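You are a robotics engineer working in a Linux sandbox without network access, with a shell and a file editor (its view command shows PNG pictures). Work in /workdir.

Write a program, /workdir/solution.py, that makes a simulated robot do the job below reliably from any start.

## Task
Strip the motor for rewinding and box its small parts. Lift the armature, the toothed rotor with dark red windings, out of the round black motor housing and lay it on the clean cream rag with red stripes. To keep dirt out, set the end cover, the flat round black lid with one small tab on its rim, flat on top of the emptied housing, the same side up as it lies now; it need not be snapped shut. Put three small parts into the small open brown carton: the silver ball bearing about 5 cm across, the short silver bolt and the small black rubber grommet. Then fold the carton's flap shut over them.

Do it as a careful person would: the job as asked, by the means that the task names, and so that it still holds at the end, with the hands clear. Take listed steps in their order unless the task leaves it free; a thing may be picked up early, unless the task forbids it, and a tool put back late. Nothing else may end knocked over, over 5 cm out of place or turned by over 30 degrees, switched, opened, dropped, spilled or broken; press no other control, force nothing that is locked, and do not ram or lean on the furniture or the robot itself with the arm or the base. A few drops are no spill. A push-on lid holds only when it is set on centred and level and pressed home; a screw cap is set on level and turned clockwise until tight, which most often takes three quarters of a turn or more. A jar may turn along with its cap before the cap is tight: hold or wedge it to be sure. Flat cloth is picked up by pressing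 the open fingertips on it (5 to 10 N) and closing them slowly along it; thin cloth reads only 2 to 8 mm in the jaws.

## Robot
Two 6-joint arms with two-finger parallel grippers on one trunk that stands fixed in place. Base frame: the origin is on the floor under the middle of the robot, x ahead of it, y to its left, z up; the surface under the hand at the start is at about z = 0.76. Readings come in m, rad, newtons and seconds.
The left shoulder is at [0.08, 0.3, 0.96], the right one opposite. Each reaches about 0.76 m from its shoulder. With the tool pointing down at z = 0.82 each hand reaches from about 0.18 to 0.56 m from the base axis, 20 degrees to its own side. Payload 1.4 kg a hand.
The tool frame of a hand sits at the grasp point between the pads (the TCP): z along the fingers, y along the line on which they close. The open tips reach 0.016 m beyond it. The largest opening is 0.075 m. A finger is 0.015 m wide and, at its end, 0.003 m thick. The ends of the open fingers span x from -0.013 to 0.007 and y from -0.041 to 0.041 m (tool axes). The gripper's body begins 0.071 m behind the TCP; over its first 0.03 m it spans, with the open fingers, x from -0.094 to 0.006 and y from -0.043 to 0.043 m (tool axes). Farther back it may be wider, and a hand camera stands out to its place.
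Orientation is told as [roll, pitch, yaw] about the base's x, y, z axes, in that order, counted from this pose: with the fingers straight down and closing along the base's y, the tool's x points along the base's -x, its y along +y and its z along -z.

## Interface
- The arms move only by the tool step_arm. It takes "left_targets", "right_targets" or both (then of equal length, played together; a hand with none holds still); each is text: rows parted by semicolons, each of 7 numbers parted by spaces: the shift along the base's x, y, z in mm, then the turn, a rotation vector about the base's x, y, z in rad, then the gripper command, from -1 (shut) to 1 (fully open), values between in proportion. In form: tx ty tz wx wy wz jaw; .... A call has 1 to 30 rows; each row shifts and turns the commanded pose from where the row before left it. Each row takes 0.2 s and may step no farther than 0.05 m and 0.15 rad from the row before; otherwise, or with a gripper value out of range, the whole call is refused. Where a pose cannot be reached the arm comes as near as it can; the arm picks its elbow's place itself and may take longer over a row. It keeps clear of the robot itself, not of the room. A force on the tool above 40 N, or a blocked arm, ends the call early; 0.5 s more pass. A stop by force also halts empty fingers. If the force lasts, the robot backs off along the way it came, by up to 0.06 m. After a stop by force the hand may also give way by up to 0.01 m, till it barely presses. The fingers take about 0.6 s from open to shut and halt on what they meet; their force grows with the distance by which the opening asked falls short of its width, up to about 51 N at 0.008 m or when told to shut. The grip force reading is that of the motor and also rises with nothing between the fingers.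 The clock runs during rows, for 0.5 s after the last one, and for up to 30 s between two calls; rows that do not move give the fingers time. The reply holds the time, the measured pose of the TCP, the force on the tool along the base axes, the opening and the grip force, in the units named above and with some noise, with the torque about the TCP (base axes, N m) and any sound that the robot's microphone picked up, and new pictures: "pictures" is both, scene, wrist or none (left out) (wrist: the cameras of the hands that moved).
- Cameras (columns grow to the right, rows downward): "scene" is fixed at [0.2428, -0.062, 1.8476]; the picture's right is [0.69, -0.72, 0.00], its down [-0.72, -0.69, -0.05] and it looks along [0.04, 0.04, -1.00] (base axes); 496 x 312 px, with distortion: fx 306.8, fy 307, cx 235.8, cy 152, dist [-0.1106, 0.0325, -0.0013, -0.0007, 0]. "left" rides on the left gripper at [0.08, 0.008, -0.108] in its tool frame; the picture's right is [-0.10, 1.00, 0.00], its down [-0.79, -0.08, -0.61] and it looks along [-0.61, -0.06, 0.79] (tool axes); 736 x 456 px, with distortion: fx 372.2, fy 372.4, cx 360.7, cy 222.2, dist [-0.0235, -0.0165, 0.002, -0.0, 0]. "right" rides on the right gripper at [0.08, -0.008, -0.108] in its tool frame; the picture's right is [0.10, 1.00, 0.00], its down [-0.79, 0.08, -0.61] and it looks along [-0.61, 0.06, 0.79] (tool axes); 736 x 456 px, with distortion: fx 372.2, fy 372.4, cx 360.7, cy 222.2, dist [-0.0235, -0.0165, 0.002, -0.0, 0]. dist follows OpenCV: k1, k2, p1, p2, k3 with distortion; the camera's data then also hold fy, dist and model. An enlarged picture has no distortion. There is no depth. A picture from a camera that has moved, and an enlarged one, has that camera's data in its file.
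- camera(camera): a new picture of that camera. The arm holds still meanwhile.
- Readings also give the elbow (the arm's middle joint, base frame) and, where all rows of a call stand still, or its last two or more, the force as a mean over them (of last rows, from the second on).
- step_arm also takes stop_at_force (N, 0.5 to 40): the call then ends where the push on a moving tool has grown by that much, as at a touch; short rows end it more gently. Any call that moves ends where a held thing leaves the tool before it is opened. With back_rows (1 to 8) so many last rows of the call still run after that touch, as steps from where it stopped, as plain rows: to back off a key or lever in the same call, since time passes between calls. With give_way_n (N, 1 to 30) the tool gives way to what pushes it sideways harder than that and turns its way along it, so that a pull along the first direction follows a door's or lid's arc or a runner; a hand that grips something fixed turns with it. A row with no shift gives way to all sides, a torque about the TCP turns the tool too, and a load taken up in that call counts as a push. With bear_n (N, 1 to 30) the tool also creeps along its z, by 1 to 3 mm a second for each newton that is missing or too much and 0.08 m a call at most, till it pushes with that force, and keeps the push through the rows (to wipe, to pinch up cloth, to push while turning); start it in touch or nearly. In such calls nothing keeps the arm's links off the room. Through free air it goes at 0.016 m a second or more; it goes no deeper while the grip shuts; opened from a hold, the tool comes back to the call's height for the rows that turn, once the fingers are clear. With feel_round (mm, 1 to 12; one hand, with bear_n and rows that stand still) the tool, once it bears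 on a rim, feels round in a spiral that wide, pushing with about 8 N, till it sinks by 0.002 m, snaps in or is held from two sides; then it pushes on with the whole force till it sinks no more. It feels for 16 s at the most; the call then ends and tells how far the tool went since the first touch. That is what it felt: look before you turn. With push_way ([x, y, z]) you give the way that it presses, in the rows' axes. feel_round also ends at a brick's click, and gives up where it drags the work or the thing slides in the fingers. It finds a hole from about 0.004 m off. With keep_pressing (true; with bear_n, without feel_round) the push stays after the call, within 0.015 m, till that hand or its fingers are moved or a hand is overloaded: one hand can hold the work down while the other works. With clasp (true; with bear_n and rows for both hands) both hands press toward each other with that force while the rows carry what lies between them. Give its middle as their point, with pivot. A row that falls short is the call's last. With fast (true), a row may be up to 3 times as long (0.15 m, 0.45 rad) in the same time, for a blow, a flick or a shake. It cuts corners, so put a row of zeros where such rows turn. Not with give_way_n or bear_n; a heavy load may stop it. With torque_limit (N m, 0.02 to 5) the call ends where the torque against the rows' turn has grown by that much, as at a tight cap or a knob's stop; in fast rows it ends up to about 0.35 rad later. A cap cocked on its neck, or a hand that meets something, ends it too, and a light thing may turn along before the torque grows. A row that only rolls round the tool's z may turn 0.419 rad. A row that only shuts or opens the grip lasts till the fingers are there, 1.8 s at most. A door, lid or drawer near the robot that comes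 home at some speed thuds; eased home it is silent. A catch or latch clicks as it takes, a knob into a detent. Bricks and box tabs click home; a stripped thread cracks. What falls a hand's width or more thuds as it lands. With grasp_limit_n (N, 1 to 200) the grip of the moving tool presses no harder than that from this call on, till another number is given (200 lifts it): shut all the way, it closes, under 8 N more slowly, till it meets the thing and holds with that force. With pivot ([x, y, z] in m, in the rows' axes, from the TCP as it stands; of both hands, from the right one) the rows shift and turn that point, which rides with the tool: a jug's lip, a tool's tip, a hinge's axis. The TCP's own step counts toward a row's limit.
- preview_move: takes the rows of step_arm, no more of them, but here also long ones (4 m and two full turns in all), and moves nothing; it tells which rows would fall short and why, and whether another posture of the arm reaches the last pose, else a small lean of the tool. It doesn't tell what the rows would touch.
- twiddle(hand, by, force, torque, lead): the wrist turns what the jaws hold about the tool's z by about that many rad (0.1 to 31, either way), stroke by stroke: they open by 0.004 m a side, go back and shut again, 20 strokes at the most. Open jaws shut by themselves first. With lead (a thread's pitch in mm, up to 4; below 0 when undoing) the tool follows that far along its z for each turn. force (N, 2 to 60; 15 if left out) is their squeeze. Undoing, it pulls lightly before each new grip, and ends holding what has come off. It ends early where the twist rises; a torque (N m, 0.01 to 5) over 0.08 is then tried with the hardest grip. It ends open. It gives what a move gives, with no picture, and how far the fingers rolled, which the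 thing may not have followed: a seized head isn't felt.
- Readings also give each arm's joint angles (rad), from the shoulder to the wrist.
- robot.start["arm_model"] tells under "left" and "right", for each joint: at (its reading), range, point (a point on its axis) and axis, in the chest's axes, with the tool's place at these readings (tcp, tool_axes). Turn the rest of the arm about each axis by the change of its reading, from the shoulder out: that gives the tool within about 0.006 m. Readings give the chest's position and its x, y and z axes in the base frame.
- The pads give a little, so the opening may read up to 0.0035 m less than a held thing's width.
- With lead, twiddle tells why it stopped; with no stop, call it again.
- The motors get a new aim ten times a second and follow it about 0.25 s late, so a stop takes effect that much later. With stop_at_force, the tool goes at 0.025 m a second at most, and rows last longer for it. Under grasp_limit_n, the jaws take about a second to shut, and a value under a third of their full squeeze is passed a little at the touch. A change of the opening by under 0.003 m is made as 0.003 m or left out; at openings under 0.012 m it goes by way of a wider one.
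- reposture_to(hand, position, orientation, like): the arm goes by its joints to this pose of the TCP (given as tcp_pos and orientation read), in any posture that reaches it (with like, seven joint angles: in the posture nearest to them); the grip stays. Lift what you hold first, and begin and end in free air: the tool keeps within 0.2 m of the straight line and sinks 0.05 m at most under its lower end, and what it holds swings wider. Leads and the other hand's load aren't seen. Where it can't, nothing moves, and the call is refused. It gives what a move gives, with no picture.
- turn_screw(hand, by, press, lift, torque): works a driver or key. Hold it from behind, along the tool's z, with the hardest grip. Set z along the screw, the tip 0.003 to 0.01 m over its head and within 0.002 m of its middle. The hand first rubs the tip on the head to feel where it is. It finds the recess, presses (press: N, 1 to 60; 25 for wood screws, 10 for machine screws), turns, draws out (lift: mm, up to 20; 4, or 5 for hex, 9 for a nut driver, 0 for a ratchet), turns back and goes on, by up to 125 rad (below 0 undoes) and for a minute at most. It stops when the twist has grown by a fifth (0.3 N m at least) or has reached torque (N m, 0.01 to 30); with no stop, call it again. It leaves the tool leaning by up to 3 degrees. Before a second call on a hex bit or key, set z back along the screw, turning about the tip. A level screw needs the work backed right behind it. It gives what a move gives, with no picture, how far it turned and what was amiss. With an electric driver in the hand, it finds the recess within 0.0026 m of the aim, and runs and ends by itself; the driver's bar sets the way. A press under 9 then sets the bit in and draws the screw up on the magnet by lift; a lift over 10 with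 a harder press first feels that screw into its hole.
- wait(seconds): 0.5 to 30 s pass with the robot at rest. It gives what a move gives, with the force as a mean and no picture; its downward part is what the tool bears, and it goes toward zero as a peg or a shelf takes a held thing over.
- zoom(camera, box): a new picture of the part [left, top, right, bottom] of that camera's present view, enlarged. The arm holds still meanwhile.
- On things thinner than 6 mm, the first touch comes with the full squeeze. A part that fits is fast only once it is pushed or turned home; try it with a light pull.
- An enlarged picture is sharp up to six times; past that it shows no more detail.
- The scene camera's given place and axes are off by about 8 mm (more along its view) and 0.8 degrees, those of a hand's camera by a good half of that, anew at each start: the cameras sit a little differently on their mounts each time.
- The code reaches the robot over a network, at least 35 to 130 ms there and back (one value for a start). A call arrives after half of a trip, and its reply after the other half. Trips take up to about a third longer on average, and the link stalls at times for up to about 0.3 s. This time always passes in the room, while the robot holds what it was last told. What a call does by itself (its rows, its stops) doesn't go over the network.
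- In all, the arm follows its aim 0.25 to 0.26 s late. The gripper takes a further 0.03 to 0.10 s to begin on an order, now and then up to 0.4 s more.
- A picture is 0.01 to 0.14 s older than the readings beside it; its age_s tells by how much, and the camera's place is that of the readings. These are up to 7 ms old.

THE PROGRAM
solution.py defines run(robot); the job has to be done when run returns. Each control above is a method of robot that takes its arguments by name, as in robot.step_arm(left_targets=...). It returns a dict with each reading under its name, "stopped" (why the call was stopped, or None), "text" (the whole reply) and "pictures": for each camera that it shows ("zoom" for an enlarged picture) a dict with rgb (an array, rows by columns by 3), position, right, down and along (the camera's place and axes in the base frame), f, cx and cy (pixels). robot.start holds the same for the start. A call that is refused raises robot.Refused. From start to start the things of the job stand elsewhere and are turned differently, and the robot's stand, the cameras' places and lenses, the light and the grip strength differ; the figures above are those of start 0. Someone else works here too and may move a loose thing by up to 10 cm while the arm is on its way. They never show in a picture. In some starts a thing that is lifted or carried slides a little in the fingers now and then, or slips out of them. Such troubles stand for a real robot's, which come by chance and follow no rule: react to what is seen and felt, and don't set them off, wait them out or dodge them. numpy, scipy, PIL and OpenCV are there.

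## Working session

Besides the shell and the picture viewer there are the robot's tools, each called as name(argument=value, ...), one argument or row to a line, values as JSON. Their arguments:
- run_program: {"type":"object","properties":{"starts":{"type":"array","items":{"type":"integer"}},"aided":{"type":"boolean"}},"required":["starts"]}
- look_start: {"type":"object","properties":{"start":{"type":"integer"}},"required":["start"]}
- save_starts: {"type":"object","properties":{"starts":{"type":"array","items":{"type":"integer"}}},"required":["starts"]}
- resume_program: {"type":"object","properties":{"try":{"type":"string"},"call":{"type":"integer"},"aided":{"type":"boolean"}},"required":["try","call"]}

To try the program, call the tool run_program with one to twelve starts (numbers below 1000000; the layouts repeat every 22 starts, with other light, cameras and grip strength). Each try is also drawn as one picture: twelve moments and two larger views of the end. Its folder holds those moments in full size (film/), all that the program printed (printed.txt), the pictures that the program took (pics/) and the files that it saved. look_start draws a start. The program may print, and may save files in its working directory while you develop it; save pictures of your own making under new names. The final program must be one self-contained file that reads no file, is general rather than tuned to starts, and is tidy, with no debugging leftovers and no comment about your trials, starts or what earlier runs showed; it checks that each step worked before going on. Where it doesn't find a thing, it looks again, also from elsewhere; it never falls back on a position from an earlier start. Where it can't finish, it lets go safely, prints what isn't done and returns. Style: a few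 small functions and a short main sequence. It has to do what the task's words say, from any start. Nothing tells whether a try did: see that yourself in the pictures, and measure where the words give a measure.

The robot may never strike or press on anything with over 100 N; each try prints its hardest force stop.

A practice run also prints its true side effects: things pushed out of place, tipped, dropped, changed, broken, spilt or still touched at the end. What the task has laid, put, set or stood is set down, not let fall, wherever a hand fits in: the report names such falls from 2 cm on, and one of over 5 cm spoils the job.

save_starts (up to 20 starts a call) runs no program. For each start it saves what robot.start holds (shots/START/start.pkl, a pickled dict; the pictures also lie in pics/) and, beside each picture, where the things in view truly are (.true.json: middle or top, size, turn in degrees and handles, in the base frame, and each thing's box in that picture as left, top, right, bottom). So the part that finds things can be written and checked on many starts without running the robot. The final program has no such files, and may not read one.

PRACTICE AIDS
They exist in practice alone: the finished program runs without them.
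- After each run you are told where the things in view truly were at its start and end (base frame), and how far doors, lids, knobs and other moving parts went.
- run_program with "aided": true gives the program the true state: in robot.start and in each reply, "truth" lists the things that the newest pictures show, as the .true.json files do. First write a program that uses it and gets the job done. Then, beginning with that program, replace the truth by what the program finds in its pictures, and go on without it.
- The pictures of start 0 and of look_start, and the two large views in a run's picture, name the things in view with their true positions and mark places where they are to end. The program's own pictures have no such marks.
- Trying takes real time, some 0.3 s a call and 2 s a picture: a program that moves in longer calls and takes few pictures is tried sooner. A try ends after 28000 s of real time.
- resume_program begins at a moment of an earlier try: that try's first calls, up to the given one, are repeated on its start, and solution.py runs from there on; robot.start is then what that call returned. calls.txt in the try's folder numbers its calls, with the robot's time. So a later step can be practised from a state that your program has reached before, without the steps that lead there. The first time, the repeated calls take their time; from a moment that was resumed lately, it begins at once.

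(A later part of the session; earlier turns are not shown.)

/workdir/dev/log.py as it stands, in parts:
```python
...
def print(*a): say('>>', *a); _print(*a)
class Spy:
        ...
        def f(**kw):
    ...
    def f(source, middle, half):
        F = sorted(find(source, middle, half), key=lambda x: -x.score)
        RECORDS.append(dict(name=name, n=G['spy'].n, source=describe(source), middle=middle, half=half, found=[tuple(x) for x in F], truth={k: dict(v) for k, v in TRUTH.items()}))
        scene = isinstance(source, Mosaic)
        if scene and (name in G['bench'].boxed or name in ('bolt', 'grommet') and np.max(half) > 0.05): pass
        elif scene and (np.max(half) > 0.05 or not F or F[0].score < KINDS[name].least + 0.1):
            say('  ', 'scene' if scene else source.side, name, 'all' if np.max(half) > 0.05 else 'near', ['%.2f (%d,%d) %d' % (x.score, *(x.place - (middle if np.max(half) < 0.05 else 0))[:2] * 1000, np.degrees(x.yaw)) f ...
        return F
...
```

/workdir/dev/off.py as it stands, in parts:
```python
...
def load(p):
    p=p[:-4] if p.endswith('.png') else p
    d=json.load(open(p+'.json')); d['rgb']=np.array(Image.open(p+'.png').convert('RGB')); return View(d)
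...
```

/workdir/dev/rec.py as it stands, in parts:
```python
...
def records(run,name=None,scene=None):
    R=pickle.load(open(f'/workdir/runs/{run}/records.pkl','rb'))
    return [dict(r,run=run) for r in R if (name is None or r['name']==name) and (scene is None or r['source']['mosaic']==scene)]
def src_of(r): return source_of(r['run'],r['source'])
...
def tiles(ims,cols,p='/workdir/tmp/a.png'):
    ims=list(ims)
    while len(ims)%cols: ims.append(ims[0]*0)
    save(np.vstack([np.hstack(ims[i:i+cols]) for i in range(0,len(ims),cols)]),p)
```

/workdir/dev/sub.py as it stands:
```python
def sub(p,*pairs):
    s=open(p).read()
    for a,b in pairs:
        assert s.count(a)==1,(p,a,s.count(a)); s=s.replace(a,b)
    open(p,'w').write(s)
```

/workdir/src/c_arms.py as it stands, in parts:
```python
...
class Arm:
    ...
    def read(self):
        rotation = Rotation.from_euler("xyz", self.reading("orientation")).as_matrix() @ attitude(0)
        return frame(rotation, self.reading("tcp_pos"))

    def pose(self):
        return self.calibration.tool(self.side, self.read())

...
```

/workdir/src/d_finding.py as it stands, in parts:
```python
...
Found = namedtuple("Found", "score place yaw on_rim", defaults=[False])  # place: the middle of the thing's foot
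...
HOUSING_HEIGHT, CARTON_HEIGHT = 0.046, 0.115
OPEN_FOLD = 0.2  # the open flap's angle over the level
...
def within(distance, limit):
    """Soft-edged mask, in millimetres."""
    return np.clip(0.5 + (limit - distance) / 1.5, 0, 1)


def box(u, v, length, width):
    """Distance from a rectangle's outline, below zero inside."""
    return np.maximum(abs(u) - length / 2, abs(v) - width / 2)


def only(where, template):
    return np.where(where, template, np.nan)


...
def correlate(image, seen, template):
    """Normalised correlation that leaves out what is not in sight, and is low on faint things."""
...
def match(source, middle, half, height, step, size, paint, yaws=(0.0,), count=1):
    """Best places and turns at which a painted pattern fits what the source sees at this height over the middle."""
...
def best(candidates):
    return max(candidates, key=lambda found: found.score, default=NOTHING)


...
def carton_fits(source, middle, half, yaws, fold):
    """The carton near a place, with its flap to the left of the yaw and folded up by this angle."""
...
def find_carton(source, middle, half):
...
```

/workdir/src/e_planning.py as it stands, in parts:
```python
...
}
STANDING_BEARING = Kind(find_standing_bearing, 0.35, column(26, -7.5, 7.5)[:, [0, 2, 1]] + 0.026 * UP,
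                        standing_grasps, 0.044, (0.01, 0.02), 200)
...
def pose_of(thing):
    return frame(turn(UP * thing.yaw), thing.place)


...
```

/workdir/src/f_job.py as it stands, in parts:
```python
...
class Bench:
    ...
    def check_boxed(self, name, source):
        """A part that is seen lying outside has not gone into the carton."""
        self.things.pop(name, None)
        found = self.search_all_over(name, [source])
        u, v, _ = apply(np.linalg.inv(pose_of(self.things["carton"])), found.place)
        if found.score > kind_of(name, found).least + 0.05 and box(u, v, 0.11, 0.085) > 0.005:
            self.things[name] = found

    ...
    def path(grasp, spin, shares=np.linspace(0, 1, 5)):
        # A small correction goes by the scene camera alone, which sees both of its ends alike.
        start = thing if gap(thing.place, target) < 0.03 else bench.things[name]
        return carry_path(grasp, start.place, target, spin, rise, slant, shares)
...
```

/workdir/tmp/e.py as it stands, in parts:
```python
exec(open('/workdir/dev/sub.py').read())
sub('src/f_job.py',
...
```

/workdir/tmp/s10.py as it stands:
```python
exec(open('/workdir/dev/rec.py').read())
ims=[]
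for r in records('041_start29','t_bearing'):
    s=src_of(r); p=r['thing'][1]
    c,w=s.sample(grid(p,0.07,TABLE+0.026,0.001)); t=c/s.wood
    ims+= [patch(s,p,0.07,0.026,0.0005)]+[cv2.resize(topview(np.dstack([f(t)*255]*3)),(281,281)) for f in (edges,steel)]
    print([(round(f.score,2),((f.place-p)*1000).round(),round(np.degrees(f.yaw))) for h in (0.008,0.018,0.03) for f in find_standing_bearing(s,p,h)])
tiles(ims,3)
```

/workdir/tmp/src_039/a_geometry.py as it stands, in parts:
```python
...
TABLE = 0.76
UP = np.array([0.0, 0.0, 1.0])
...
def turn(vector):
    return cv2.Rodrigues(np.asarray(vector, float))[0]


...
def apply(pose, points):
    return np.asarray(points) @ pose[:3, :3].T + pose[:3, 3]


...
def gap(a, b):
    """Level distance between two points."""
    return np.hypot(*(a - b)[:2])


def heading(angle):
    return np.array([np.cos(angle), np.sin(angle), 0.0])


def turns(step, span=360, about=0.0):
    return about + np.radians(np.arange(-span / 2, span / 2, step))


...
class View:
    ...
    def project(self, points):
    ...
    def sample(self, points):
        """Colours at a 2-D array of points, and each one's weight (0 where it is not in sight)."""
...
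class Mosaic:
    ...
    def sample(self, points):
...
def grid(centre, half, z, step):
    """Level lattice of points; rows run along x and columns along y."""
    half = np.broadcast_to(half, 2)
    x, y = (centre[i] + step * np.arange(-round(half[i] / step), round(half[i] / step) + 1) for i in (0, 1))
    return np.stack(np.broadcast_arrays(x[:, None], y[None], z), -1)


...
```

```bash
cd /workdir && cut -c1-190 runs/041_start29/log.txt | head -32; sed -i "s/040_start23/041_start29/" tmp/s10.py && python3 tmp/s10.py
```

```text
[ 80  174]    scene bearing near ['0.02 (6,-11) 0', '0.01 (18,16) 0']
[ 80  174]    scene bearing all ['0.49 (452,41) 0', '0.32 (638,386) 0']
[ 80  174]    all bearing 1  0.44 (288,-283) 45 RIM
[ 80  174] == STEP 3 put the bearing, the bolt and the grommet into the carton
[ 81  174] way right cost 0.58 slope 0.40 detail None joints [-0.02 -0.06  2.63  0.28  0.28 -0.76]
[ 82  174] way right cost 0.58 slope 0.40 detail 0.0 joints [-0.02 -0.06  2.63  0.28  0.28 -0.76]
[ 82  174] PICK bearing
[ 85  192]    right bearing 0.28 [-4 -5] 0
[ 88  196]    right bearing 0.26 [0 0] 0
[ 88  196] >> Setback: the bearing is not where it was.
[108  204]    scene bearing near ['0.21 (18,6) 0', '0.08 (-11,-11) 0']
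[108  204]    scene bearing all ['0.48 (452,41) 0', '0.32 (637,386) 0']
[108  204]    all bearing 1  0.45 (287,-283) 45 RIM
[109  204] way right cost 0.86 slope 0.40 detail None joints [-0.02 -0.06  2.63  0.28  0.28 -0.76]
[110  204] way right cost 0.86 slope 0.40 detail 0.0 joints [-0.02 -0.06  2.63  0.28  0.28 -0.76]
[110  204] PICK bearing
[113  222]    right bearing 0.30 [-4 -5] 0
[116  225]    right bearing 0.27 [0 1] 0
[119  230] jaws 0 -> 0.0147 52.3 miss [ 0.   0.5 -1.6] [-0.2  0.2 -0.3]
[122  234] way right cost 0.70 slope 0.30 detail None joints [ 0.5   0.25  1.65  1.07 -0.24  0.94]
[124  239]    right carton 0.62 [-2 -4] 0
[124  239]    right carton 0.62 [-2 -4] 0
[134  254] jaws 0.0207 -> 0.0206 0.0 miss [-1.8 -1.6 -2.5] [ 0.2  0.  -0.1]
[160  266] way right cost 0.48 slope 0.20 detail None joints [ 1.19  0.9   1.32  0.73  0.07 -0.37]
[161  266] way left cost 0.32 slope 0.20 detail -0.524 joints [-0.79  0.22  2.47  0.31 -0.14  0.77]
[161  266] PICK bolt
[165  286]    right bolt 0.74 [0 3] 0
[168  289]    right bolt 0.74 [-3  2] 0
[173  296] touch miss [-1.1  2.1  2. ] [ 0.4 -0.2  0. ] steps 1 [-0.1  1.9  2.6] [0.6, 1.2, 2.2] [-0.4, -2.0, 3.4]
[174  297] jaws 0 -> 0.0093 52.3 miss [-0.5 -0.3  0.6] [ 0.5 -0.3 -0.1]
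[177  301] way right cost 0.72 slope 0.20 detail None joints [ 0.45  0.32  1.68  1.02 -0.16  0.89]
[179  307]    right carton 0.59 [-1 -6] 0
[(0.28, array([-4., -5.,  0.]), 45), (0.28, array([-4., -5.,  0.]), 45), (0.28, array([-4., -5.,  0.]), 45)]
[(0.26, array([ 0., -0.,  0.]), 45), (0.26, array([ 0., -0.,  0.]), 45), (0.26, array([ 0., -0.,  0.]), 45)]
[(0.3, array([-4., -5.,  0.]), 45), (0.3, array([-4., -5.,  0.]), 45), (0.3, array([-4., -5.,  0.]), 45)]
[(0.27, array([0., 1., 0.]), 45), (0.27, array([0., 1., 0.]), 45), (0.27, array([0., 1., 0.]), 45)]
```

View /workdir/tmp/a.png

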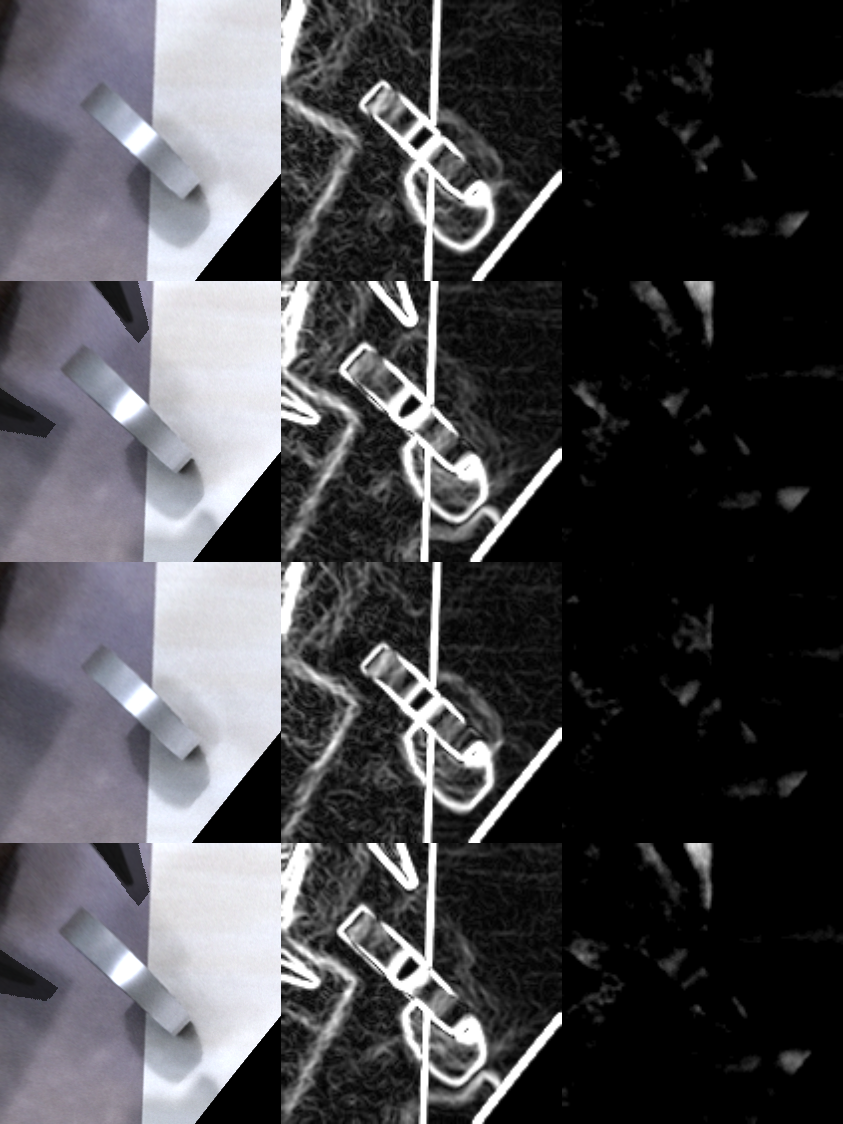

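```bash
cd /workdir && sed -i 's/Kind(find_standing_bearing, 0.35,/Kind(find_standing_bearing, 0.32,/' src/e_planning.py && sed -i 's/found.score > kind_of(name, found).least + 0.05 and/found.score > kind_of(name, found).least + 0.06 and/' src/f_job.py && grep -n "PICK bolt\|Setback\|STEP\|bolt (all|near)" runs/036_start150/log.txt | head -20; dev/mk.sh 036_start150/ck_3.pkl
```

```text
1:[  0    0] == STEP 0 find the things on the table
10:[ 76  109] == STEP 1 lay the armature on the rag
18:[117  152] == STEP 2 set the cover on the housing
26:[158  198] == STEP 3 put the bearing, the bolt and the grommet into the carton
48:[249  305] PICK bolt
51:[255  321] >> Setback: the bolt is not where it was.
57:[275  330] PICK bolt
62:[285  358] >> Setback: the fingers missed the bolt.
66:[303  368] >> Setback: there is no way to carry the bolt.
70:[318  368] >> Setback: there is no way to carry the bolt.
74:[333  368] >> Setback: there is no way to carry the bolt.
78:[348  368] >> Setback: there is no way to carry the bolt.
82:[363  368] >> Setback: there is no way to carry the bolt.
86:[378  368] >> Setback: there is no way to carry the bolt.
90:[393  368] >> Setback: there is no way to carry the bolt.
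94:[408  368] >> Setback: there is no way to carry the bolt.
98:[423  368] >> Setback: there is no way to carry the bolt.
102:[438  368] >> Setback: there is no way to carry the bolt.
106:[453  368] >> Setback: there is no way to carry the bolt.
110:[468  368] >> Setback: there is no way to carry the bolt.
```

resume_program(
  try="036_start150",
  call=158,
)

```text
start 150: the program ran to its end; ended at 655 s after 379 calls; force stops 0; side effects: none; picture: runs/042_start150/film.png
truly, at the start (base frame, m): motor armature middle [0.48, 0.23, 0.797], turned -90.0 degrees; clean cream rag middle [0.423, 0.438, 0.761], its own corners [[0.316, 0.535, 0.761], [0.325, 0.338, 0.761], [0.523, 0.345, 0.762], [0.515, 0.542, 0.761]], 100% lying open; motor end cover middle [0.521, 0.05, 0.774], turned -90.0 degrees; motor housing middle [0.48, 0.224, 0.783], turned -90.0 degrees; old bearing middle [0.363, 0.264, 0.767], turned -128.0 degrees; small open carton middle [0.461, -0.19, 0.817], turned -72.0 degrees; rubber grommet middle [0.421, 0.002, 0.771], turned -7.0 degrees; short bolt middle [0.476, 0.121, 0.764], turned 28.0 degrees; carton flap middle [0.525, -0.169, 0.881], turned to 11.7 degrees (shut 180.0, open 0.0); compressor shaft middle [0.654, 0.347, 0.904], turned to -0.0 degrees (shut 0.0, open 360.0); compressor pulley seat middle [0.654, 0.347, 0.863], turned to 0.0 degrees (shut 0.0, open 360.0); air-con compressor middle [0.672, 0.345, 0.833], turned -90.0 degrees; small pry bar middle [0.725, 0.291, 0.767], turned 4.0 degrees; grey screwdriver middle [0.698, 0.061, 0.776], turned -13.0 degrees; extension bar middle [0.698, 0.101, 0.768], turned -22.0 degrees; small spanner middle [0.76, 0.238, 0.765], turned -30.0 degrees
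truly, at the end (base frame, m): motor armature middle [0.418, 0.435, 0.793], turned -90.0 degrees; clean cream rag middle [0.423, 0.438, 0.761], its own corners [[0.316, 0.535, 0.761], [0.325, 0.338, 0.761], [0.523, 0.345, 0.762], [0.515, 0.542, 0.761]], 100% lying open; motor end cover middle [0.488, 0.231, 0.82], turned -92.0 degrees; motor housing middle [0.477, 0.226, 0.783], turned -89.0 degrees; small open carton middle [0.46, -0.191, 0.817], turned -73.0 degrees; short bolt middle [0.458, -0.151, 0.768], turned 101.0 degrees; carton flap middle [0.477, -0.186, 0.876], turned to 180.0 degrees (shut 180.0, open 0.0); vice jaw middle [0.43, -0.718, 0.83], slid to -0.0 (shut 0.0, open 0.08); vice screw bar middle [0.43, -0.793, 0.806], turned to -0.0 degrees (shut 0.0, open 200.0)
truly, parts that move: carton flap turns from 180 (shut) to 0 (open) degrees: 11.7 at the start, 11.7 to 180 on the way, 180 at the end; compressor shaft turns from 0 (shut) to 360 (open) degrees: -0 at the start, -0 to -0 on the way, -0 at the end; compressor pulley seat turns from 0 (shut) to 360 (open) degrees: 0 at the start, 0 to 0 on the way, 0 at the end; vice jaw slides from 0 (shut) to 80 (open) mm: -0 at the start, -0 to -0 on the way, -0 at the end; vice screw bar turns from 0 (shut) to 200 (open) degrees: -0 at the start, -0 to -0 on the way, -0 at the end
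Setback: the carton is not where it was.
Setback: the bearing is not where it was.
Setback: the carton is not where it was.
The job is done.
cpu 77
```

```bash
cd /workdir && cut -c1-190 runs/042_start150/log.txt; sed -n 26,66p runs/036_start150/log.txt | cut -c1-170
```

```text
[158    0] == STEP 3 put the bearing, the bolt and the grommet into the carton
[159    0] way right cost 0.53 slope 0.65 detail None joints [ 1.05  1.2   0.85  0.45 -0.    0.  ]
[160    0] way left cost 0.10 slope 0.20 detail 0.524 joints [-0.18  0.43  2.15  0.36 -0.03  0.17]
[161    0] way left cost 0.10 slope 0.20 detail 0.524 joints [-0.18  0.43  2.15  0.36 -0.03  0.17]
[161    0] PICK bearing
[164  207]    left bearing 0.90 [0 2] 0
[167  210]    left bearing 0.86 [ 2 -2] 0
[170  214] jaws 0 -> 0.0477 58.0 miss [ 0.3 -0.2 -1.2] [ 0.  -0.1  0.1]
[179  225] touch miss [-0.7  0.3 -0.5] [0.2 0.1 0.4] steps 2 [-0.8  1.1 -2.6] [-0.5, 0.8, -0.4] [-3.4, 2.1, 5.3]
[180  227] jaws 0.068 -> 0.0675 0.0 miss [-0.2  0.1  0.1] [-0.   0.1  0.1]
[199  236] way right cost 0.01 slope 0.00 detail None joints [0.79 1.08 0.98 1.07 0.   1.49]
[199  236] PICK bearing
[202  250]    right bearing 0.90 [2 3] 0
[205  253]    right bearing 0.78 [-1  0] 0
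[208  257] jaws 0 -> 0.0474 57.8 miss [ 0.1  0.6 -0.5] [-0.1 -0.1  0.5]
[211  261] way right cost 0.96 slope 0.30 detail None joints [ 0.23  0.4   1.54  0.9   0.01 -0.05]
[213  265]    right carton 0.30 [ 0 -1] 0
[213  265]    right carton 0.30 [ 0 -1] 0
[213  265] >> Setback: the carton is not where it was.
[214  268] jaws 0 -> 0.0474 57.8 miss [-1.2 -0.4 -4.8] [-0.4  0.9 -0.2]
[222  281] touch miss [2.5 0.1 0.1] [ 0.2 -0.4 -0. ] steps 2 [ 1.7  0.2 -0.5] [5.0, 5.8, 2.2] [-1.8, -1.9, 4.5]
[223  282] jaws 0.059399999999999994 -> 0.0594 0.0 miss [ 0.5 -0.8  0.4] [-0.  -0.  -0.2]
[242  292] way right cost 0.01 slope 0.00 detail None joints [ 0.96  1.09  0.97  1.08  0.   -1.48]
[242  292] PICK bearing
[246  309]    right bearing 0.89 [1 3] 0
[249  312]    right bearing 0.16 [-2 20] 0
[249  312] >> Setback: the bearing is not where it was.
[268  324]    scene bearing near ['0.11 (8,17) 0']
[268  324]    scene bearing all ['0.91 (386,136) 0', '0.58 (470,206) 0']
[268  324]    all bearing 1  0.91 (386,136) 0 
[269  324] way right cost 0.16 slope 0.40 detail None joints [ 0.94  1.05  1.06  0.65 -0.09  0.22]
[269  324] PICK bearing
[272  339]    right bearing 0.91 [1 2] 0
[275  342]    right bearing 0.91 [1 1] 0
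[278  346] jaws 0 -> 0.0504 58.1 miss [0.8 0.6 1.7] [0.2 0.1 0. ]
[281  350] way right cost 1.02 slope 0.20 detail None joints [ 0.23  0.49  1.4   1.04  0.01 -0.05]
[283  355]    right carton 0.00 [-452  208] 74
[283  355]    right carton 0.39 [-21  -8] 0
[283  355] >> Setback: the carton is not where it was.
[284  357] jaws 0 -> 0.0504 57.9 miss [-0.3 -1.4 -1.3] [0.  0.4 0. ]
[293  371] touch miss [0.1 1.2 5.7] [ 0.3 -0.3 -0. ] steps 2 [1.2 3.1 1.6] [-3.7, -7.5, 0.0] [1.4, 3.6, 4.2]
[294  372] jaws 0.0624 -> 0.0624 0.1 miss [-0.5  0.1 -0.5] [0.  0.  0.1]
[313  382] way right cost 0.16 slope 0.40 detail None joints [ 0.92  1.05  1.06  0.64  0.05 -0.12]
[313  382] PICK bearing
[316  396]    right bearing 0.88 [0 4] 0
[319  399]    right bearing 0.90 [0 1] 0
[322  403] jaws 0 -> 0.0477 57.6 miss [1.8 2.3 0.7] [ 0.1 -0.4 -0.3]
[325  407] way right cost 1.02 slope 0.20 detail None joints [ 0.23  0.49  1.4   1.04  0.01 -0.05]
[327  412]    right carton 0.42 [ 1 -2] 0
[327  412]    right carton 0.42 [ 1 -2] 0
[335  423] jaws 0.0537 -> 0.0537 0.1 miss [-3.2 -1.6 -5.4] [-0.3  0.5 -0. ]
[358  435]    all bearing 1 BOXED 0.75 (433,-212) 0 
[359  435] way right cost 0.51 slope 0.50 detail None joints [ 0.8   1.11  0.97  0.6  -0.19  0.36]
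[360  435] way left cost 0.15 slope 0.20 detail 0.0 joints [-0.44  0.9   1.33  0.78  0.15 -0.82]
[361  435] way left cost 0.15 slope 0.20 detail 0.0 joints [-0.44  0.9   1.33  0.78  0.15 -0.82]
[361  435] PICK bolt
[364  449]    left bolt 0.79 [ 1 -1] 7
[367  453]    left bolt 0.81 [1 1] 0
[372  459] touch miss [-1.9  1.1 -1.8] [0.3 0.7 0.1] steps 2 [-1.2  1.  -4.3] [-5.1, 2.2, 1.2] [-0.4, -0.8, 5.3]
[373  460] jaws 0 -> 0.0093 58.1 miss [-0.9  0.7  0.1] [ 0.1 -0.  -0. ]
[384  472] touch miss [ 1.2 -0.2  0.8] [-0.1 -0.2  0.2] steps 2 [ 0.2 -1.6 -2.9] [-0.5, -0.8, 1.4] [-0.4, 1.5, 5.7]
[385  474] jaws 0.03 -> 0.0303 0.1 miss [ 3.4 -4.8  0.3] [-0.9 -0.9 -0. ]
[403  482]    all bearing 1 BOXED 0.75 (433,-212) 0 
[404  482] way right cost 0.13 slope 0.20 detail None joints [ 0.86  1.12  0.9   0.95 -0.09  0.46]
[404  482] PICK bolt
[407  496]    right bolt 0.81 [0 4] 0
[410  500]    right bolt 0.81 [ 2 -2] 0
[417  508] touch miss [1.6 2.7 4.6] [ 0.3 -0.2  0.3] steps 2 [ 1.9  4.5 -2.6] [-4.7, -4.4, 0.5] [-2.9, -2.9, 2.5]
[418  509] jaws 0 -> 0.0045 58.7 miss [-1.3  1.   0.2] [-0.1 -0.1 -0.3]
[421  513] way right cost 0.80 slope 0.20 detail None joints [ 0.22  0.51  1.4   1.22 -0.2   1.52]
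[423  518]    right carton 0.57 [ 2 -4] 0
[423  518]    right carton 0.57 [ 2 -4] 0
[432  531] jaws 0.010499999999999999 -> 0.0105 0.2 miss [-0.9  0.8 -1.5] [ 0.2  0.1 -0.2]
[456  544]    all bearing 1 BOXED 0.76 (433,-212) 0 
[457  544] way right cost 0.00 slope 0.00 detail None joints [0.57 0.88 1.35 0.91 0.   1.62]
[457  544] PICK grommet
[460  561]    right grommet 0.92 [-1  2] 0
[463  564]    right grommet 0.91 [ 1 -1] 0
[470  573] jaws 0 -> 0.0231 16.8 miss [0.  0.7 0.2] [-0.   0.1  0. ]
[473  577] way right cost 0.78 slope 0.30 detail None joints [ 0.23  0.37  1.58  0.89  0.01 -0.04]
[475  581]    right carton 0.44 [ 0 -2] 0
[475  581]    right carton 0.44 [ 0 -2] 0
[483  594] jaws 0.0291 -> 0.0291 0.1 miss [-0.3 -0.6 -2. ] [ 0.1  0.  -0.1]
[507  606]    all bearing 1 BOXED 0.75 (433,-212) 0 
[507  606] == STEP 4 fold the flap shut
[508  606] way left cost 0.87 slope 1.00 detail -0.03 joints [-0.58  1.11  1.09  0.08 -0.59 -1.13]
[518  645] touch miss [-1.  -0.4  3.7] [-0.2 -0.1 -0.2] steps 2 [-0.7 -3.4 -2.2] [-0.7, 0.9, 3.0] [-1.8, 2.1, 2.9]
[537  655] fold 180.0 0.6527141566109752
[537  655] >> The job is done.
[537  655] >> cpu 77
[158  198] == STEP 3 put the bearing, the bolt and the grommet into the carton
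[158  198] way NONE
[159  198] way left cost 0.00 slope 0.00 detail 0.0 joints [-0.32  0.41  2.2   0.53  0.    1.42]
[159  198] PICK bearing
[163  214]    left bearing 0.88 [2 2] 0
[166  217]    left bearing 0.86 [ 1 -1] 0
[169  221] jaws 0 -> 0.0174 58.3 miss [2.4 0.8 2.7] [ 0.3 -0.9 -0. ]
[176  230] touch miss [-1.7 -0.4  6.6] [0.1 0.2 0. ] steps 1 [-1.2  1.3  6.7] [0.0, 0.5, 7.0] [-0.5, 0.1, 7.0]
[177  231] jaws 0.03 -> 0.0306 0.1 miss [-0.2  0.2 -0. ] [0.  0.1 0. ]
[197  243] way right cost 0.00 slope 0.00 detail None joints [0.79 0.98 1.19 0.98 0.   1.49]
[197  243] PICK bearing
[200  256]    right bearing 0.90 [2 3] 0
[203  260]    right bearing 0.78 [-2  1] 0
[207  264] jaws 0 -> 0.0168 58.0 miss [0.8 2.4 3.4] [ 0.7  0.  -0.1]
[210  269] way right cost 0.80 slope 0.28 detail None joints [ 0.25  0.39  1.55  1.    0.2  -1.56]
[212  275]    right carton 0.42 [9 0] 0
[212  275]    right carton 0.42 [9 0] 0
[222  290] jaws 0.0225 -> 0.0225 0.0 miss [ 0.3 -1.1 -1.1] [ 0.3  0.  -0.2]
[246  305]    boxed? bearing Found(score=0.6420106563159358, place=array([ 0.45, -0.22,  0.76]), yaw=0.0)
[247  305] way right cost 0.51 slope 0.50 detail None joints [ 0.8   1.11  0.97  0.6  -0.19  0.36]
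[248  305] way left cost 0.12 slope 0.20 detail 0.0 joints [-0.44  0.9   1.33  0.78  0.15 -0.82]
[249  305] way left cost 0.12 slope 0.20 detail 0.0 joints [-0.44  0.9   1.33  0.78  0.15 -0.82]
[249  305] PICK bolt
[252  318]    left bolt 0.79 [2 0] 7
[255  321]    left bolt 0.00 [-480 -100] -29
[255  321] >> Setback: the bolt is not where it was.
[273  330]    boxed? bearing Found(score=0.6417738701279014, place=array([ 0.45, -0.22,  0.76]), yaw=0.0)
[273  330]    scene bolt near []
[273  330]    scene bolt all ['0.60 (445,144) 7', '0.44 (481,153) -172']
[274  330] way right cost 2.76 slope 0.54 detail None joints [ 0.89  1.11  0.96  0.62 -0.3   0.89]
[275  330] way left cost 2.88 slope 0.54 detail 0.0 joints [-0.51  0.58  1.95  0.21  0.37 -0.36]
[275  330] PICK bolt
[278  348]    right bolt 0.70 [1 0] -7
[281  352]    right bolt 0.70 [-1  0] 0
[284  356] jaws 0 -> 0.0 44.1 miss [0.5 1.6 2.8] [ 0.6 -0.1  0. ]
[285  358] jaws 0.028 -> 0.0279 0.0 miss [0.7 1.4 2.8] [ 0.5 -0.2  0.1]
[285  358] >> Setback: the fingers missed the bolt.
[303  368]    boxed? bearing Found(score=0.6410583312260741, place=array([ 0.45, -0.22,  0.76]), yaw=0.0)
[303  368] way NONE
[303  368] way NONE
[303  368] >> Setback: there is no way to carry the bolt.
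```

```bash
cd /workdir && grep -c "carton is not where" runs/03[1367]_start*/log.txt runs/04*_start*/log.txt | grep -v ":0"; cat > tmp/s11.py <<'E'
exec(open('/workdir/dev/rec.py').read())
ims=[]
for r in records('042_start150','carton'): print(r['n'],[(round(f[0],2),(f[1][:2]*1000).round(),round(np.degrees(f[2]),1)) for f in r['found']])
for r in records('042_start150','t_carton')[::2]:
    s=src_of(r); th=Found(*r['thing']); im=(s.rgb*(0.4+0.6*s.free[...,None])).astype(np.uint8).copy()
    c=apply(pose_of(th),np.array([[x*.0535,y*.041,0.115] for x,y in ((1,1),(1,-1),(-1,-1),(-1,1))]))
    cv2.polylines(im,[s.project(c).astype(np.int32)],True,(0,255,0),1); ims.append(cv2.resize(im,None,fx=0.7,fy=0.7))
tiles(ims,2)
E
python3 tmp/s11.py
```

```text
runs/033_start127/log.txt:1
runs/042_start150/log.txt:2
198 [(0.83, array([ 452., -208.]), np.float64(-74.0))]
241 [(0.83, array([ 452., -208.]), np.float64(-74.0))]
268 [(0.83, array([ 452., -208.]), np.float64(-74.0))]
312 [(0.83, array([ 452., -208.]), np.float64(-74.0))]
358 [(0.74, array([ 450., -208.]), np.float64(-74.5))]
403 [(0.74, array([ 450., -208.]), np.float64(-74.5))]
456 [(0.73, array([ 450., -208.]), np.float64(-74.5))]
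507 [(0.74, array([ 450., -208.]), np.float64(-74.5))]
```

View /workdir/tmp/a.png

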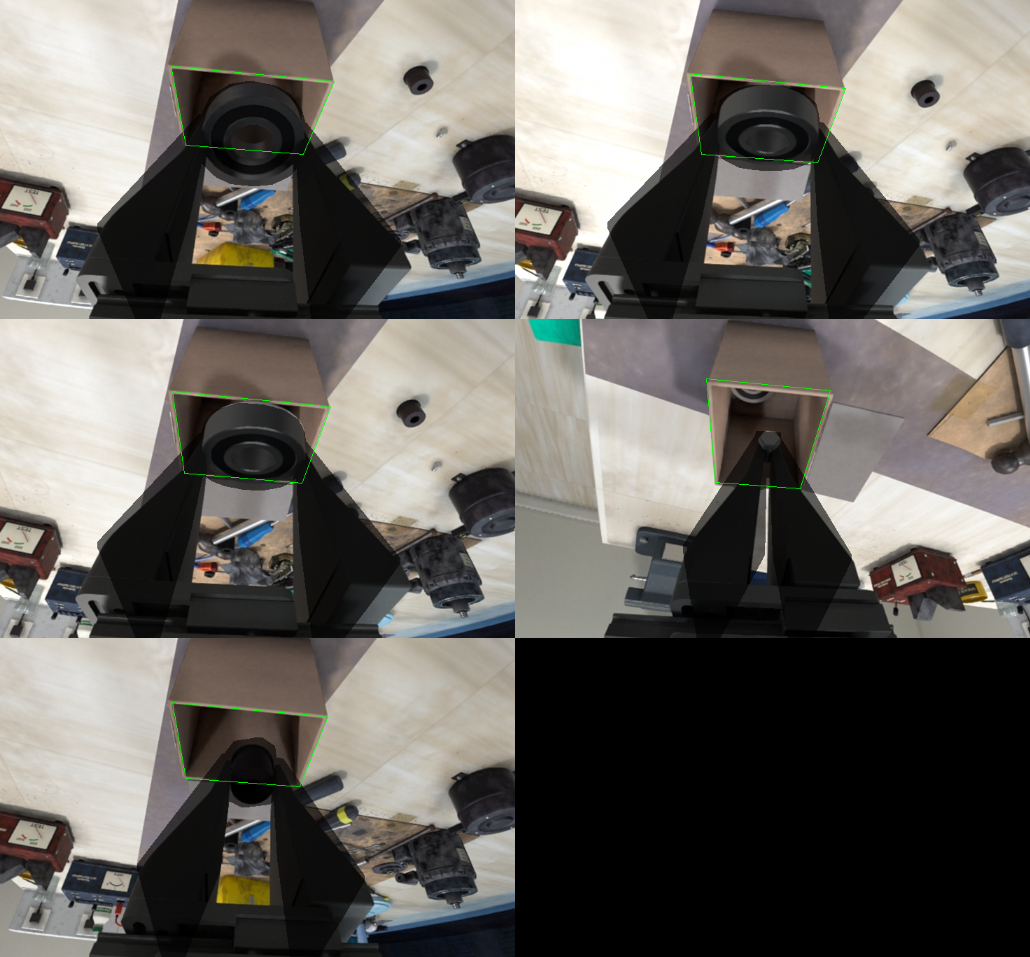

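```bash
cd /workdir && cat > tmp/s12.py <<'E'
exec(open('/workdir/dev/rec.py').read())
import os
def R1(u,v,sight):
    rim = box(u, v, 107, 82)
    return [(specks, only((rim > -8) & (rim < 1.5), within(abs(rim), 1.7)))]
def R2(u,v,sight):
    rim = box(u, v, 107, 82)
    return [(specks, only((rim > -8) & (rim < 1.5), within(abs(rim), 1.7))),(edges, only(abs(rim)<9, within(abs(rim), 2.5)))]
def R3(u,v,sight):
    rim = box(u, v, 107, 82)
    return [(edges, only(abs(rim)<9, within(abs(rim), 2.5)))]
rng=np.random.default_rng(0); out=[]
runs=[os.path.basename(d) for d in sorted(glob.glob('/workdir/runs/03[1367]_start*')+glob.glob('/workdir/runs/04*_start*')) if os.path.exists(d+'/records.pkl')]
for run in runs[int(sys.argv[1])::2]:
    last=None
    for r in records(run,'t_carton'):
        if r['n']==last: continue
        last=r['n']; s=src_of(r); th=Found(*r['thing']); row=dict(run=run,n=r['n'],old=r['found'][0][0])
        offs=[np.zeros(3)]+[rng.uniform(0.02,0.1)*heading(rng.uniform(0,7)) for _ in range(3)]
        for T in (R1,R2,R3):
            row[T.__name__]=[(np.linalg.norm(o),*(lambda f:(f.score,gap(f.place,th.place)))(best(match(s,th.place+o,0.012,CARTON_HEIGHT,0.001,0.08,T,turns(3,9,th.yaw+np.radians(1.5)))))) for o in offs]
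        out.append(row)
pickle.dump(out,open('/workdir/tmp/c%s.pkl'%sys.argv[1],'wb'))
E
(timeout 570 python3 tmp/s12.py 0 > tmp/o0 2>&1 & timeout 570 python3 tmp/s12.py 1 > tmp/o1 2>&1; wait); cat tmp/o0 tmp/o1; cat > tmp/s13.py <<'E'
import pickle,numpy as np
C=[c for i in (0,1) for c in pickle.load(open('/workdir/tmp/c%d.pkl'%i,'rb'))]; print(len(C))
for k in ('R1','R2','R3'):
    T=sorted(C,key=lambda c:c[k][0][1]); print(k,'true',['%.2f %s/%d'%(c[k][0][1],c['run'][-3:],c['n']) for c in T[:7]],'median %.2f'%T[len(T)//2][k][0][1],'off',np.sort([round(1000*c[k][0][2]) for c in C])[-6:])
    N=sorted((x for c in C for x in c[k][1:] if x[2]>0.008),key=lambda x:-x[1]); print('   moved',['%.2f %d'%(x[1],1000*x[2]) for x in N[:10]],'90%%: %.2f'%N[len(N)//10][1])
E
python3 tmp/s13.py
```

```text
115
R1 true ['0.27 130/266', '0.29 120/263', '0.31 152/246', '0.32 121/208', '0.33 143/226', '0.36 117/230', '0.36 113/185'] median 0.54 off [ 9 10 10 11 11 12]
   moved ['0.54 50', '0.53 23', '0.49 30', '0.47 30', '0.46 16', '0.46 40', '0.44 82', '0.43 33', '0.43 56', '0.43 11'] 90%: 0.34
R2 true ['0.34 130/266', '0.34 120/263', '0.37 121/208', '0.38 128/266', '0.38 139/213', '0.38 142/179', '0.38 126/221'] median 0.49 off [ 5  5  5  5 10 11]
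   moved ['0.46 49', '0.43 22', '0.43 32', '0.38 40', '0.36 93', '0.36 40', '0.35 31', '0.35 82', '0.35 39', '0.35 34'] 90%: 0.25
R3 true ['0.34 146/272', '0.35 128/266', '0.36 114/205', '0.36 124/229', '0.36 119/159', '0.38 129/262', '0.38 126/221'] median 0.46 off [ 4  5  5  7  9 10]
   moved ['0.46 49', '0.41 21', '0.39 26', '0.39 81', '0.38 32', '0.38 35', '0.38 88', '0.37 39', '0.37 33', '0.35 52'] 90%: 0.26
```

```bash
cd /workdir && cat > tmp/s14.py <<'E'
exec(open('/workdir/dev/rec.py').read())
import os
# per-feature score maps around the true place, +-0.13 m, for offline combination
def maps(s,th):
    half,size,step=0.14,0.11,0.002
    points=grid(th.place,half+size,TABLE,step); c,w=s.sample(points+UP*CARTON_HEIGHT); tint,seen=c/s.wood,w>0
    sight=1000*(s.pose[:3,3]-th.place-UP*CARTON_HEIGHT)@turn(UP*th.yaw); u,v,_=np.moveaxis(grid((0,0),size,0,step)*1000@turn(UP*th.yaw),-1,0); fold=OPEN_FOLD
    slant, length = np.sin(fold) * sight[0] / sight[2], np.cos(fold) - np.sin(fold) * sight[1] / sight[2] + 1e-6
    rim = box(u, v, 107, 82)
    flap = box(u + slant * np.clip((v - 42) / length, 0, 49), v - 42 - 24.5 * length, 101, 49 * abs(length))
    P=[(specks, only((rim > -8) & (rim < 1.5), within(abs(rim), 1.7))),
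                (brownness, only((rim < 0) | (flap < 0), within(rim, 0) * within(-flap, 0))),
                (edges, only((flap < 5) & (flap > -14) & (abs(v - 42) > 6 * abs(length)), within(abs(flap), 2))),
       (edges, only(abs(rim)<9, within(abs(rim), 2.5))),
       (edges, only((abs(rim)<9)|(flap < 5) & (flap > -14), np.maximum(within(abs(rim), 2.5),within(abs(flap), 2)))),
       (brownness, only(rim < 12, within(rim, 0)))]
    e=round(size/step)
    return np.array([correlate(f(tint),seen,t)[e:-e,e:-e] for f,t in P]).astype(np.float16)
out=[]
runs=[os.path.basename(d) for d in sorted(glob.glob('/workdir/runs/03[1367]_start*')+glob.glob('/workdir/runs/04*_start*')) if os.path.exists(d+'/records.pkl')]
for run in runs:
    last=None
    for r in records(run,'t_carton'):
        if r['n']==last: continue
        last=r['n']; out.append((run,r['n'],maps(src_of(r),Found(*r['thing']))))
pickle.dump(out,open('/workdir/tmp/cm.pkl','wb'))
E
time python3 tmp/s14.py; cat > tmp/s15.py <<'E'
import pickle,numpy as np,cv2
C=[c for c in pickle.load(open('/workdir/tmp/cm.pkl','rb'))]
X=np.arange(-70,71)*2; D=np.hypot(X[:,None],X[None]); ring=(D>22)&(D<100)
for name,w in dict(old=[1,1,1,0,0,0],rim=[1,0,0,1,0,0],all=[1,1,1,1,0,0],j=[1,0,0,0,1,0],jb=[1,1,0,0,1,0],jb2=[1,0,0,0,1,1],rb=[1,0,0,1,0,1]).items():
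    w=np.array(w)/sum(w); R=[]
    for run,n,M in C:
        S=np.tensordot(w,M.astype(np.float32),1).astype(np.float32)
        here=cv2.dilate(S,np.ones((11,11))); near=cv2.dilate(S,np.ones((41,41)))
        R.append((run,n,here[70,70],near[70,70]-here[70,70],here[ring],(near-here)[ring]))
    T=sorted(R,key=lambda r:r[2]); print(name,['%.2f/%.2f %s/%d'%(r[2],r[3],r[0][-3:],r[1]) for r in T[:6]],'max lead %s'%np.sort([r[3] for r in R])[-3:].round(2))
    print('    ',['%.2f: alarm %d accept %.3f'%(t,sum(r[2]<t or r[3]>0.07 for r in R),np.mean([((r[4]>=t)&(r[5]<=0.07)).mean() for r in R])) for t in (0.25,0.3,0.35,0.4)])
E
python3 tmp/s15.py; grep -B6 -A6 "carton is not" runs/033_start127/log.txt | cut -c1-150
```

```text
old ['0.30/0.00 150/213', '0.35/0.00 120/263', '0.35/0.08 152/158', '0.36/0.06 118/251', '0.37/0.00 142/179', '0.38/0.01 150/283'] max lead [0.06 0.08 0.08]
     ['0.25: alarm 2 accept 0.024', '0.30: alarm 3 accept 0.018', '0.35: alarm 3 accept 0.011', '0.40: alarm 12 accept 0.006']
rim ['0.28/0.00 120/263', '0.30/0.00 130/266', '0.31/0.00 121/208', '0.32/0.00 128/266', '0.33/0.00 127/231', '0.33/0.00 120/403'] max lead [0.01 0.05 0.05]
     ['0.25: alarm 0 accept 0.035', '0.30: alarm 1 accept 0.021', '0.35: alarm 12 accept 0.010', '0.40: alarm 34 accept 0.002']
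all ['0.30/0.00 150/213', '0.30/0.00 120/263', '0.32/0.00 128/266', '0.32/0.00 113/185', '0.32/0.02 126/221', '0.33/0.00 121/208'] max lead [0.02 0.02 0.04]
     ['0.25: alarm 0 accept 0.018', '0.30: alarm 1 accept 0.009', '0.35: alarm 11 accept 0.002', '0.40: alarm 26 accept 0.000']
j ['0.27/0.00 130/266', '0.28/0.00 120/263', '0.30/0.00 120/403', '0.30/0.00 121/208', '0.32/0.00 143/226', '0.32/0.00 118/251'] max lead [0.   0.02 0.06]
     ['0.25: alarm 0 accept 0.027', '0.30: alarm 4 accept 0.012', '0.35: alarm 15 accept 0.003', '0.40: alarm 36 accept 0.001']
jb ['0.35/0.00 120/263', '0.35/0.00 150/213', '0.36/0.05 124/181', '0.36/0.00 128/266', '0.37/0.03 113/185', '0.38/0.00 121/208'] max lead [0.06 0.07 0.07]
     ['0.25: alarm 1 accept 0.028', '0.30: alarm 1 accept 0.019', '0.35: alarm 1 accept 0.013', '0.40: alarm 12 accept 0.009']
jb2 ['0.30/0.00 120/263', '0.31/0.05 142/179', '0.31/0.00 128/266', '0.31/0.03 124/181', '0.32/0.09 126/221', '0.32/0.06 114/205'] max lead [0.09 0.09 0.12]
     ['0.25: alarm 5 accept 0.017', '0.30: alarm 5 accept 0.013', '0.35: alarm 17 accept 0.009', '0.40: alarm 32 accept 0.005']
rb ['0.30/0.00 120/263', '0.31/0.08 142/179', '0.31/0.12 126/221', '0.32/0.10 114/205', '0.32/0.00 128/266', '0.32/0.06 146/177'] max lead [0.1  0.12 0.14]
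     ['0.25: alarm 8 accept 0.018', '0.30: alarm 9 accept 0.014', '0.35: alarm 17 accept 0.011', '0.40: alarm 30 accept 0.007']
[220  283]    right bearing 0.93 [1 1] 0
[223  287]    right bearing 0.85 [0 1] 0
[226  291] jaws 0 -> 0.0176 58.7 miss [-0.3  2.8  5.5] [ 0.7 -0.   0.1]
[229  295] way right cost 0.90 slope 0.28 detail None joints [ 0.49  0.2   1.8   0.86 -0.05 -0.6 ]
[231  300]    right carton 0.43 [-4  1] -1
[231  300]    right carton 0.48 [-24 -37] 0
[231  300] >> Setback: the carton is not where it was.
[232  304] jaws 0 -> 0.0174 58.6 miss [-2.1  0.3 -2.2] [-0.6  0.9 -0.1]
[241  319] touch miss [2.7 1.3 7.8] [ 0.4 -0.4 -0.1] steps 1 [2.  1.5 8. ] [0.9, 1.9, 4.0] [-1.1, -1.6, 5.4]
[242  320] jaws 0.029 -> 0.029 0.1 miss [-0.3 -1.5 -0.5] [-0.4  0.2 -0. ]
[264  330] way right cost 0.00 slope 0.00 detail None joints [0.94 0.9  1.34 0.9  0.   1.64]
[264  330] PICK bearing
[267  346]    right bearing 0.93 [2 0] 0
real	0m15.634s
user	0m15.566s
sys	0m0.264s
```

```bash
cd /workdir && cat > tmp/s16.py <<'E'
exec(open('/workdir/dev/rec.py').read())
import os
runs=[os.path.basename(d) for d in sorted(glob.glob('/workdir/runs/03[1367]_start*')+glob.glob('/workdir/runs/04*_start*')) if os.path.exists(d+'/records.pkl')]
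for run in runs[int(sys.argv[1])::2]:
    last=None; H=[]
    for r in records(run,'t_carton'):
        if r['n']==last: continue
        last=r['n']; s=src_of(r); th=Found(*r['thing']); yaws=turns(5,20,th.yaw)
        a,b=(best(carton_fits(s,th.place,h,yaws,OPEN_FOLD)) for h in (0.016,0.04)); H.append('%.2f%+.2f'%(a.score,a.score-b.score))
    R=records(run,'carton',True); F=[]
    for r in (R[0],R[-1]):
        f=sorted(find_carton(src_of(r),r['middle'],r['half']),key=lambda f:-f.score); o=Found(*r['found'][0])
        F.append('%.2f>%.2f d%.1f a%.1f %s'%(o.score,f[0].score,1000*gap(o.place,f[0].place),np.degrees(o.yaw-f[0].yaw),['%.2f'%x.score for x in f[1:] if gap(x.place,o.place)>0.02][:1]))
    G=[]
    for r in records(run,'rag',True)[-2:]:
        s=src_of(r); fits=[best(carton_fits(s,o.place,0.03,turns(5,55,o.yaw),fold)).score for fold in np.radians([12,50,90,125,150,180])]; k=np.argsort(fits)
        G.append('%d:%.2f+%.2f'%(k[-1],fits[k[-1]],fits[k[-1]]-fits[k[-2]]))
    print(run[:3]+run[9:],*H,'|',*F,'|',*G,flush=True)
E
python3 - <<'E'
exec(open('/workdir/dev/sub.py').read())
sub('/workdir/src/d_finding.py',('''                (brownness, only((rim < 0) | (flap < 0),''','''                (edges, only(abs(rim) < 9, within(abs(rim), 2.5))),
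                (brownness, only((rim < 0) | (flap < 0),'''))
E
(timeout 575 python3 tmp/s16.py 0 > tmp/o0 2>&1 & timeout 575 python3 tmp/s16.py 1 > tmp/o1 2>&1; wait); cat tmp/o0 tmp/o1 | tr -d "'"
```

```text
031110 0.47+0.00 0.56+0.00 0.56+0.00 | 0.77>0.71 d0.7 a-0.5 [0.33] 0.67>0.63 d0.4 a0.0 [] | 0:0.62+0.12 5:0.68+0.01
031112 0.45+0.00 0.57+0.00 0.60+0.00 | 0.76>0.72 d0.1 a0.0 [0.42] 0.66>0.63 d0.1 a0.0 [] | 0:0.63+0.21 5:0.65+0.02
031114 0.39+0.00 0.51+0.00 0.47+0.00 | 0.72>0.67 d3.2 a0.0 [] 0.64>0.60 d3.1 a0.5 [] | 0:0.59+0.00 5:0.63+0.14
031116 0.46+0.00 0.51+0.00 0.52+0.00 | 0.81>0.71 d0.6 a0.0 [0.30] 0.75>0.65 d0.5 a0.0 [] | 0:0.65+0.19 5:0.62+0.17
031118 0.41+0.00 0.57+0.00 0.55+0.00 | 0.75>0.70 d0.4 a0.0 [0.30] 0.67>0.60 d0.6 a0.0 [] | 0:0.61+0.14 5:0.63+0.19
031120 0.34+0.00 0.49+0.00 0.42+0.00 | 0.78>0.72 d0.1 a-0.5 [0.33] 0.72>0.65 d0.1 a0.0 [] | 0:0.65+0.14 5:0.62+0.13
033122 | 0.77>0.69 d0.6 a0.0 [0.30] 0.77>0.69 d0.6 a0.0 [] | 0:0.69+0.07 0:0.69+0.07
033124 0.38+0.00 0.59+0.00 0.51+0.00 | 0.76>0.67 d0.5 a1.5 [0.31] 0.69>0.61 d0.3 a1.0 [] | 0:0.60+0.11 5:0.62+0.17
033126 0.37+0.02 0.58+0.00 0.50+0.00 | 0.69>0.63 d0.4 a0.0 [0.33] 0.61>0.57 d0.4 a0.5 [] | 0:0.57+0.03 5:0.59+0.12
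033128 0.38+0.05 0.53+0.00 0.45+0.00 | 0.75>0.68 d0.3 a-0.5 [0.40] 0.68>0.60 d0.4 a-0.5 [] | 0:0.60+0.09 5:0.59+0.14
033130 0.40+0.01 0.53+0.00 0.39+0.00 | 0.78>0.69 d0.1 a0.0 [0.50] 0.72>0.63 d0.1 a0.0 [] | 0:0.63+0.12 5:0.61+0.11
033134 0.46+0.00 0.59+0.00 0.50+0.00 | 0.80>0.75 d0.1 a0.5 [0.29] 0.75>0.70 d0.1 a-0.5 [] | 0:0.69+0.23 5:0.65+0.08
031111 0.43+0.00 0.54+0.00 0.52+0.00 | 0.73>0.68 d0.8 a-1.5 [0.31] 0.68>0.62 d0.8 a-1.0 [] | 0:0.61+0.10 5:0.66+0.16
031113 0.39+0.00 0.56+0.00 0.53+0.00 | 0.73>0.67 d0.8 a-1.0 [0.30] 0.65>0.59 d0.6 a-0.5 [] | 1:0.59+0.01 5:0.58+0.13
031115 0.48+0.00 0.63+0.00 0.58+0.00 | 0.73>0.65 d0.7 a0.0 [0.31] 0.62>0.55 d1.3 a-1.5 [] | 0:0.55+0.04 5:0.58+0.12
031117 0.44+0.00 0.59+0.00 | 0.76>0.69 d0.0 a0.0 [0.48] 0.70>0.63 d0.0 a0.0 [] | 0:0.62+0.12 0:0.62+0.12
031119 0.43+0.00 0.57+0.00 0.52+0.00 | 0.77>0.70 d0.1 a0.0 [0.31] 0.71>0.63 d0.1 a-0.5 [] | 0:0.63+0.17 5:0.63+0.14
031121 0.38+0.00 0.51+0.00 0.44+0.00 | 0.75>0.70 d0.2 a-0.5 [0.30] 0.66>0.61 d0.2 a0.0 [] | 0:0.61+0.17 5:0.62+0.15
033123 0.50+0.00 0.52+0.00 0.48+0.00 | 0.76>0.68 d0.1 a0.0 [0.34] 0.62>0.57 d0.0 a0.5 [] | 0:0.58+0.04 5:0.66+0.10
033125 0.45+0.00 0.58+0.00 0.50+0.00 | 0.79>0.69 d0.2 a0.0 [0.34] 0.71>0.63 d0.2 a0.5 [] | 0:0.62+0.11 5:0.62+0.12
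033127 0.40+0.04 0.41+0.02 0.57+0.00 0.52+0.00 | 0.74>0.67 d0.4 a0.0 [0.35] 0.68>0.61 d0.1 a0.0 [] | 0:0.61+0.09 5:0.63+0.11
033129 0.41+0.00 0.56+0.00 0.47+0.00 | 0.77>0.70 d0.3 a0.0 [0.30] 0.68>0.62 d0.5 a0.5 [] | 0:0.62+0.09 5:0.65+0.12
033131 0.48+0.00 0.55+0.00 0.45+0.00 | 0.65>0.58 d1.0 a0.0 [0.29] 0.58>0.53 d0.6 a0.0 [] | 0:0.52+0.05 5:0.57+0.11
033139 0.43+0.00 0.59+0.00 0.49+0.00 | 0.78>0.72 d0.1 a0.0 [0.28] 0.71>0.65 d0.1 a0.0 [] | 0:0.65+0.16 5:0.61+0.13
```

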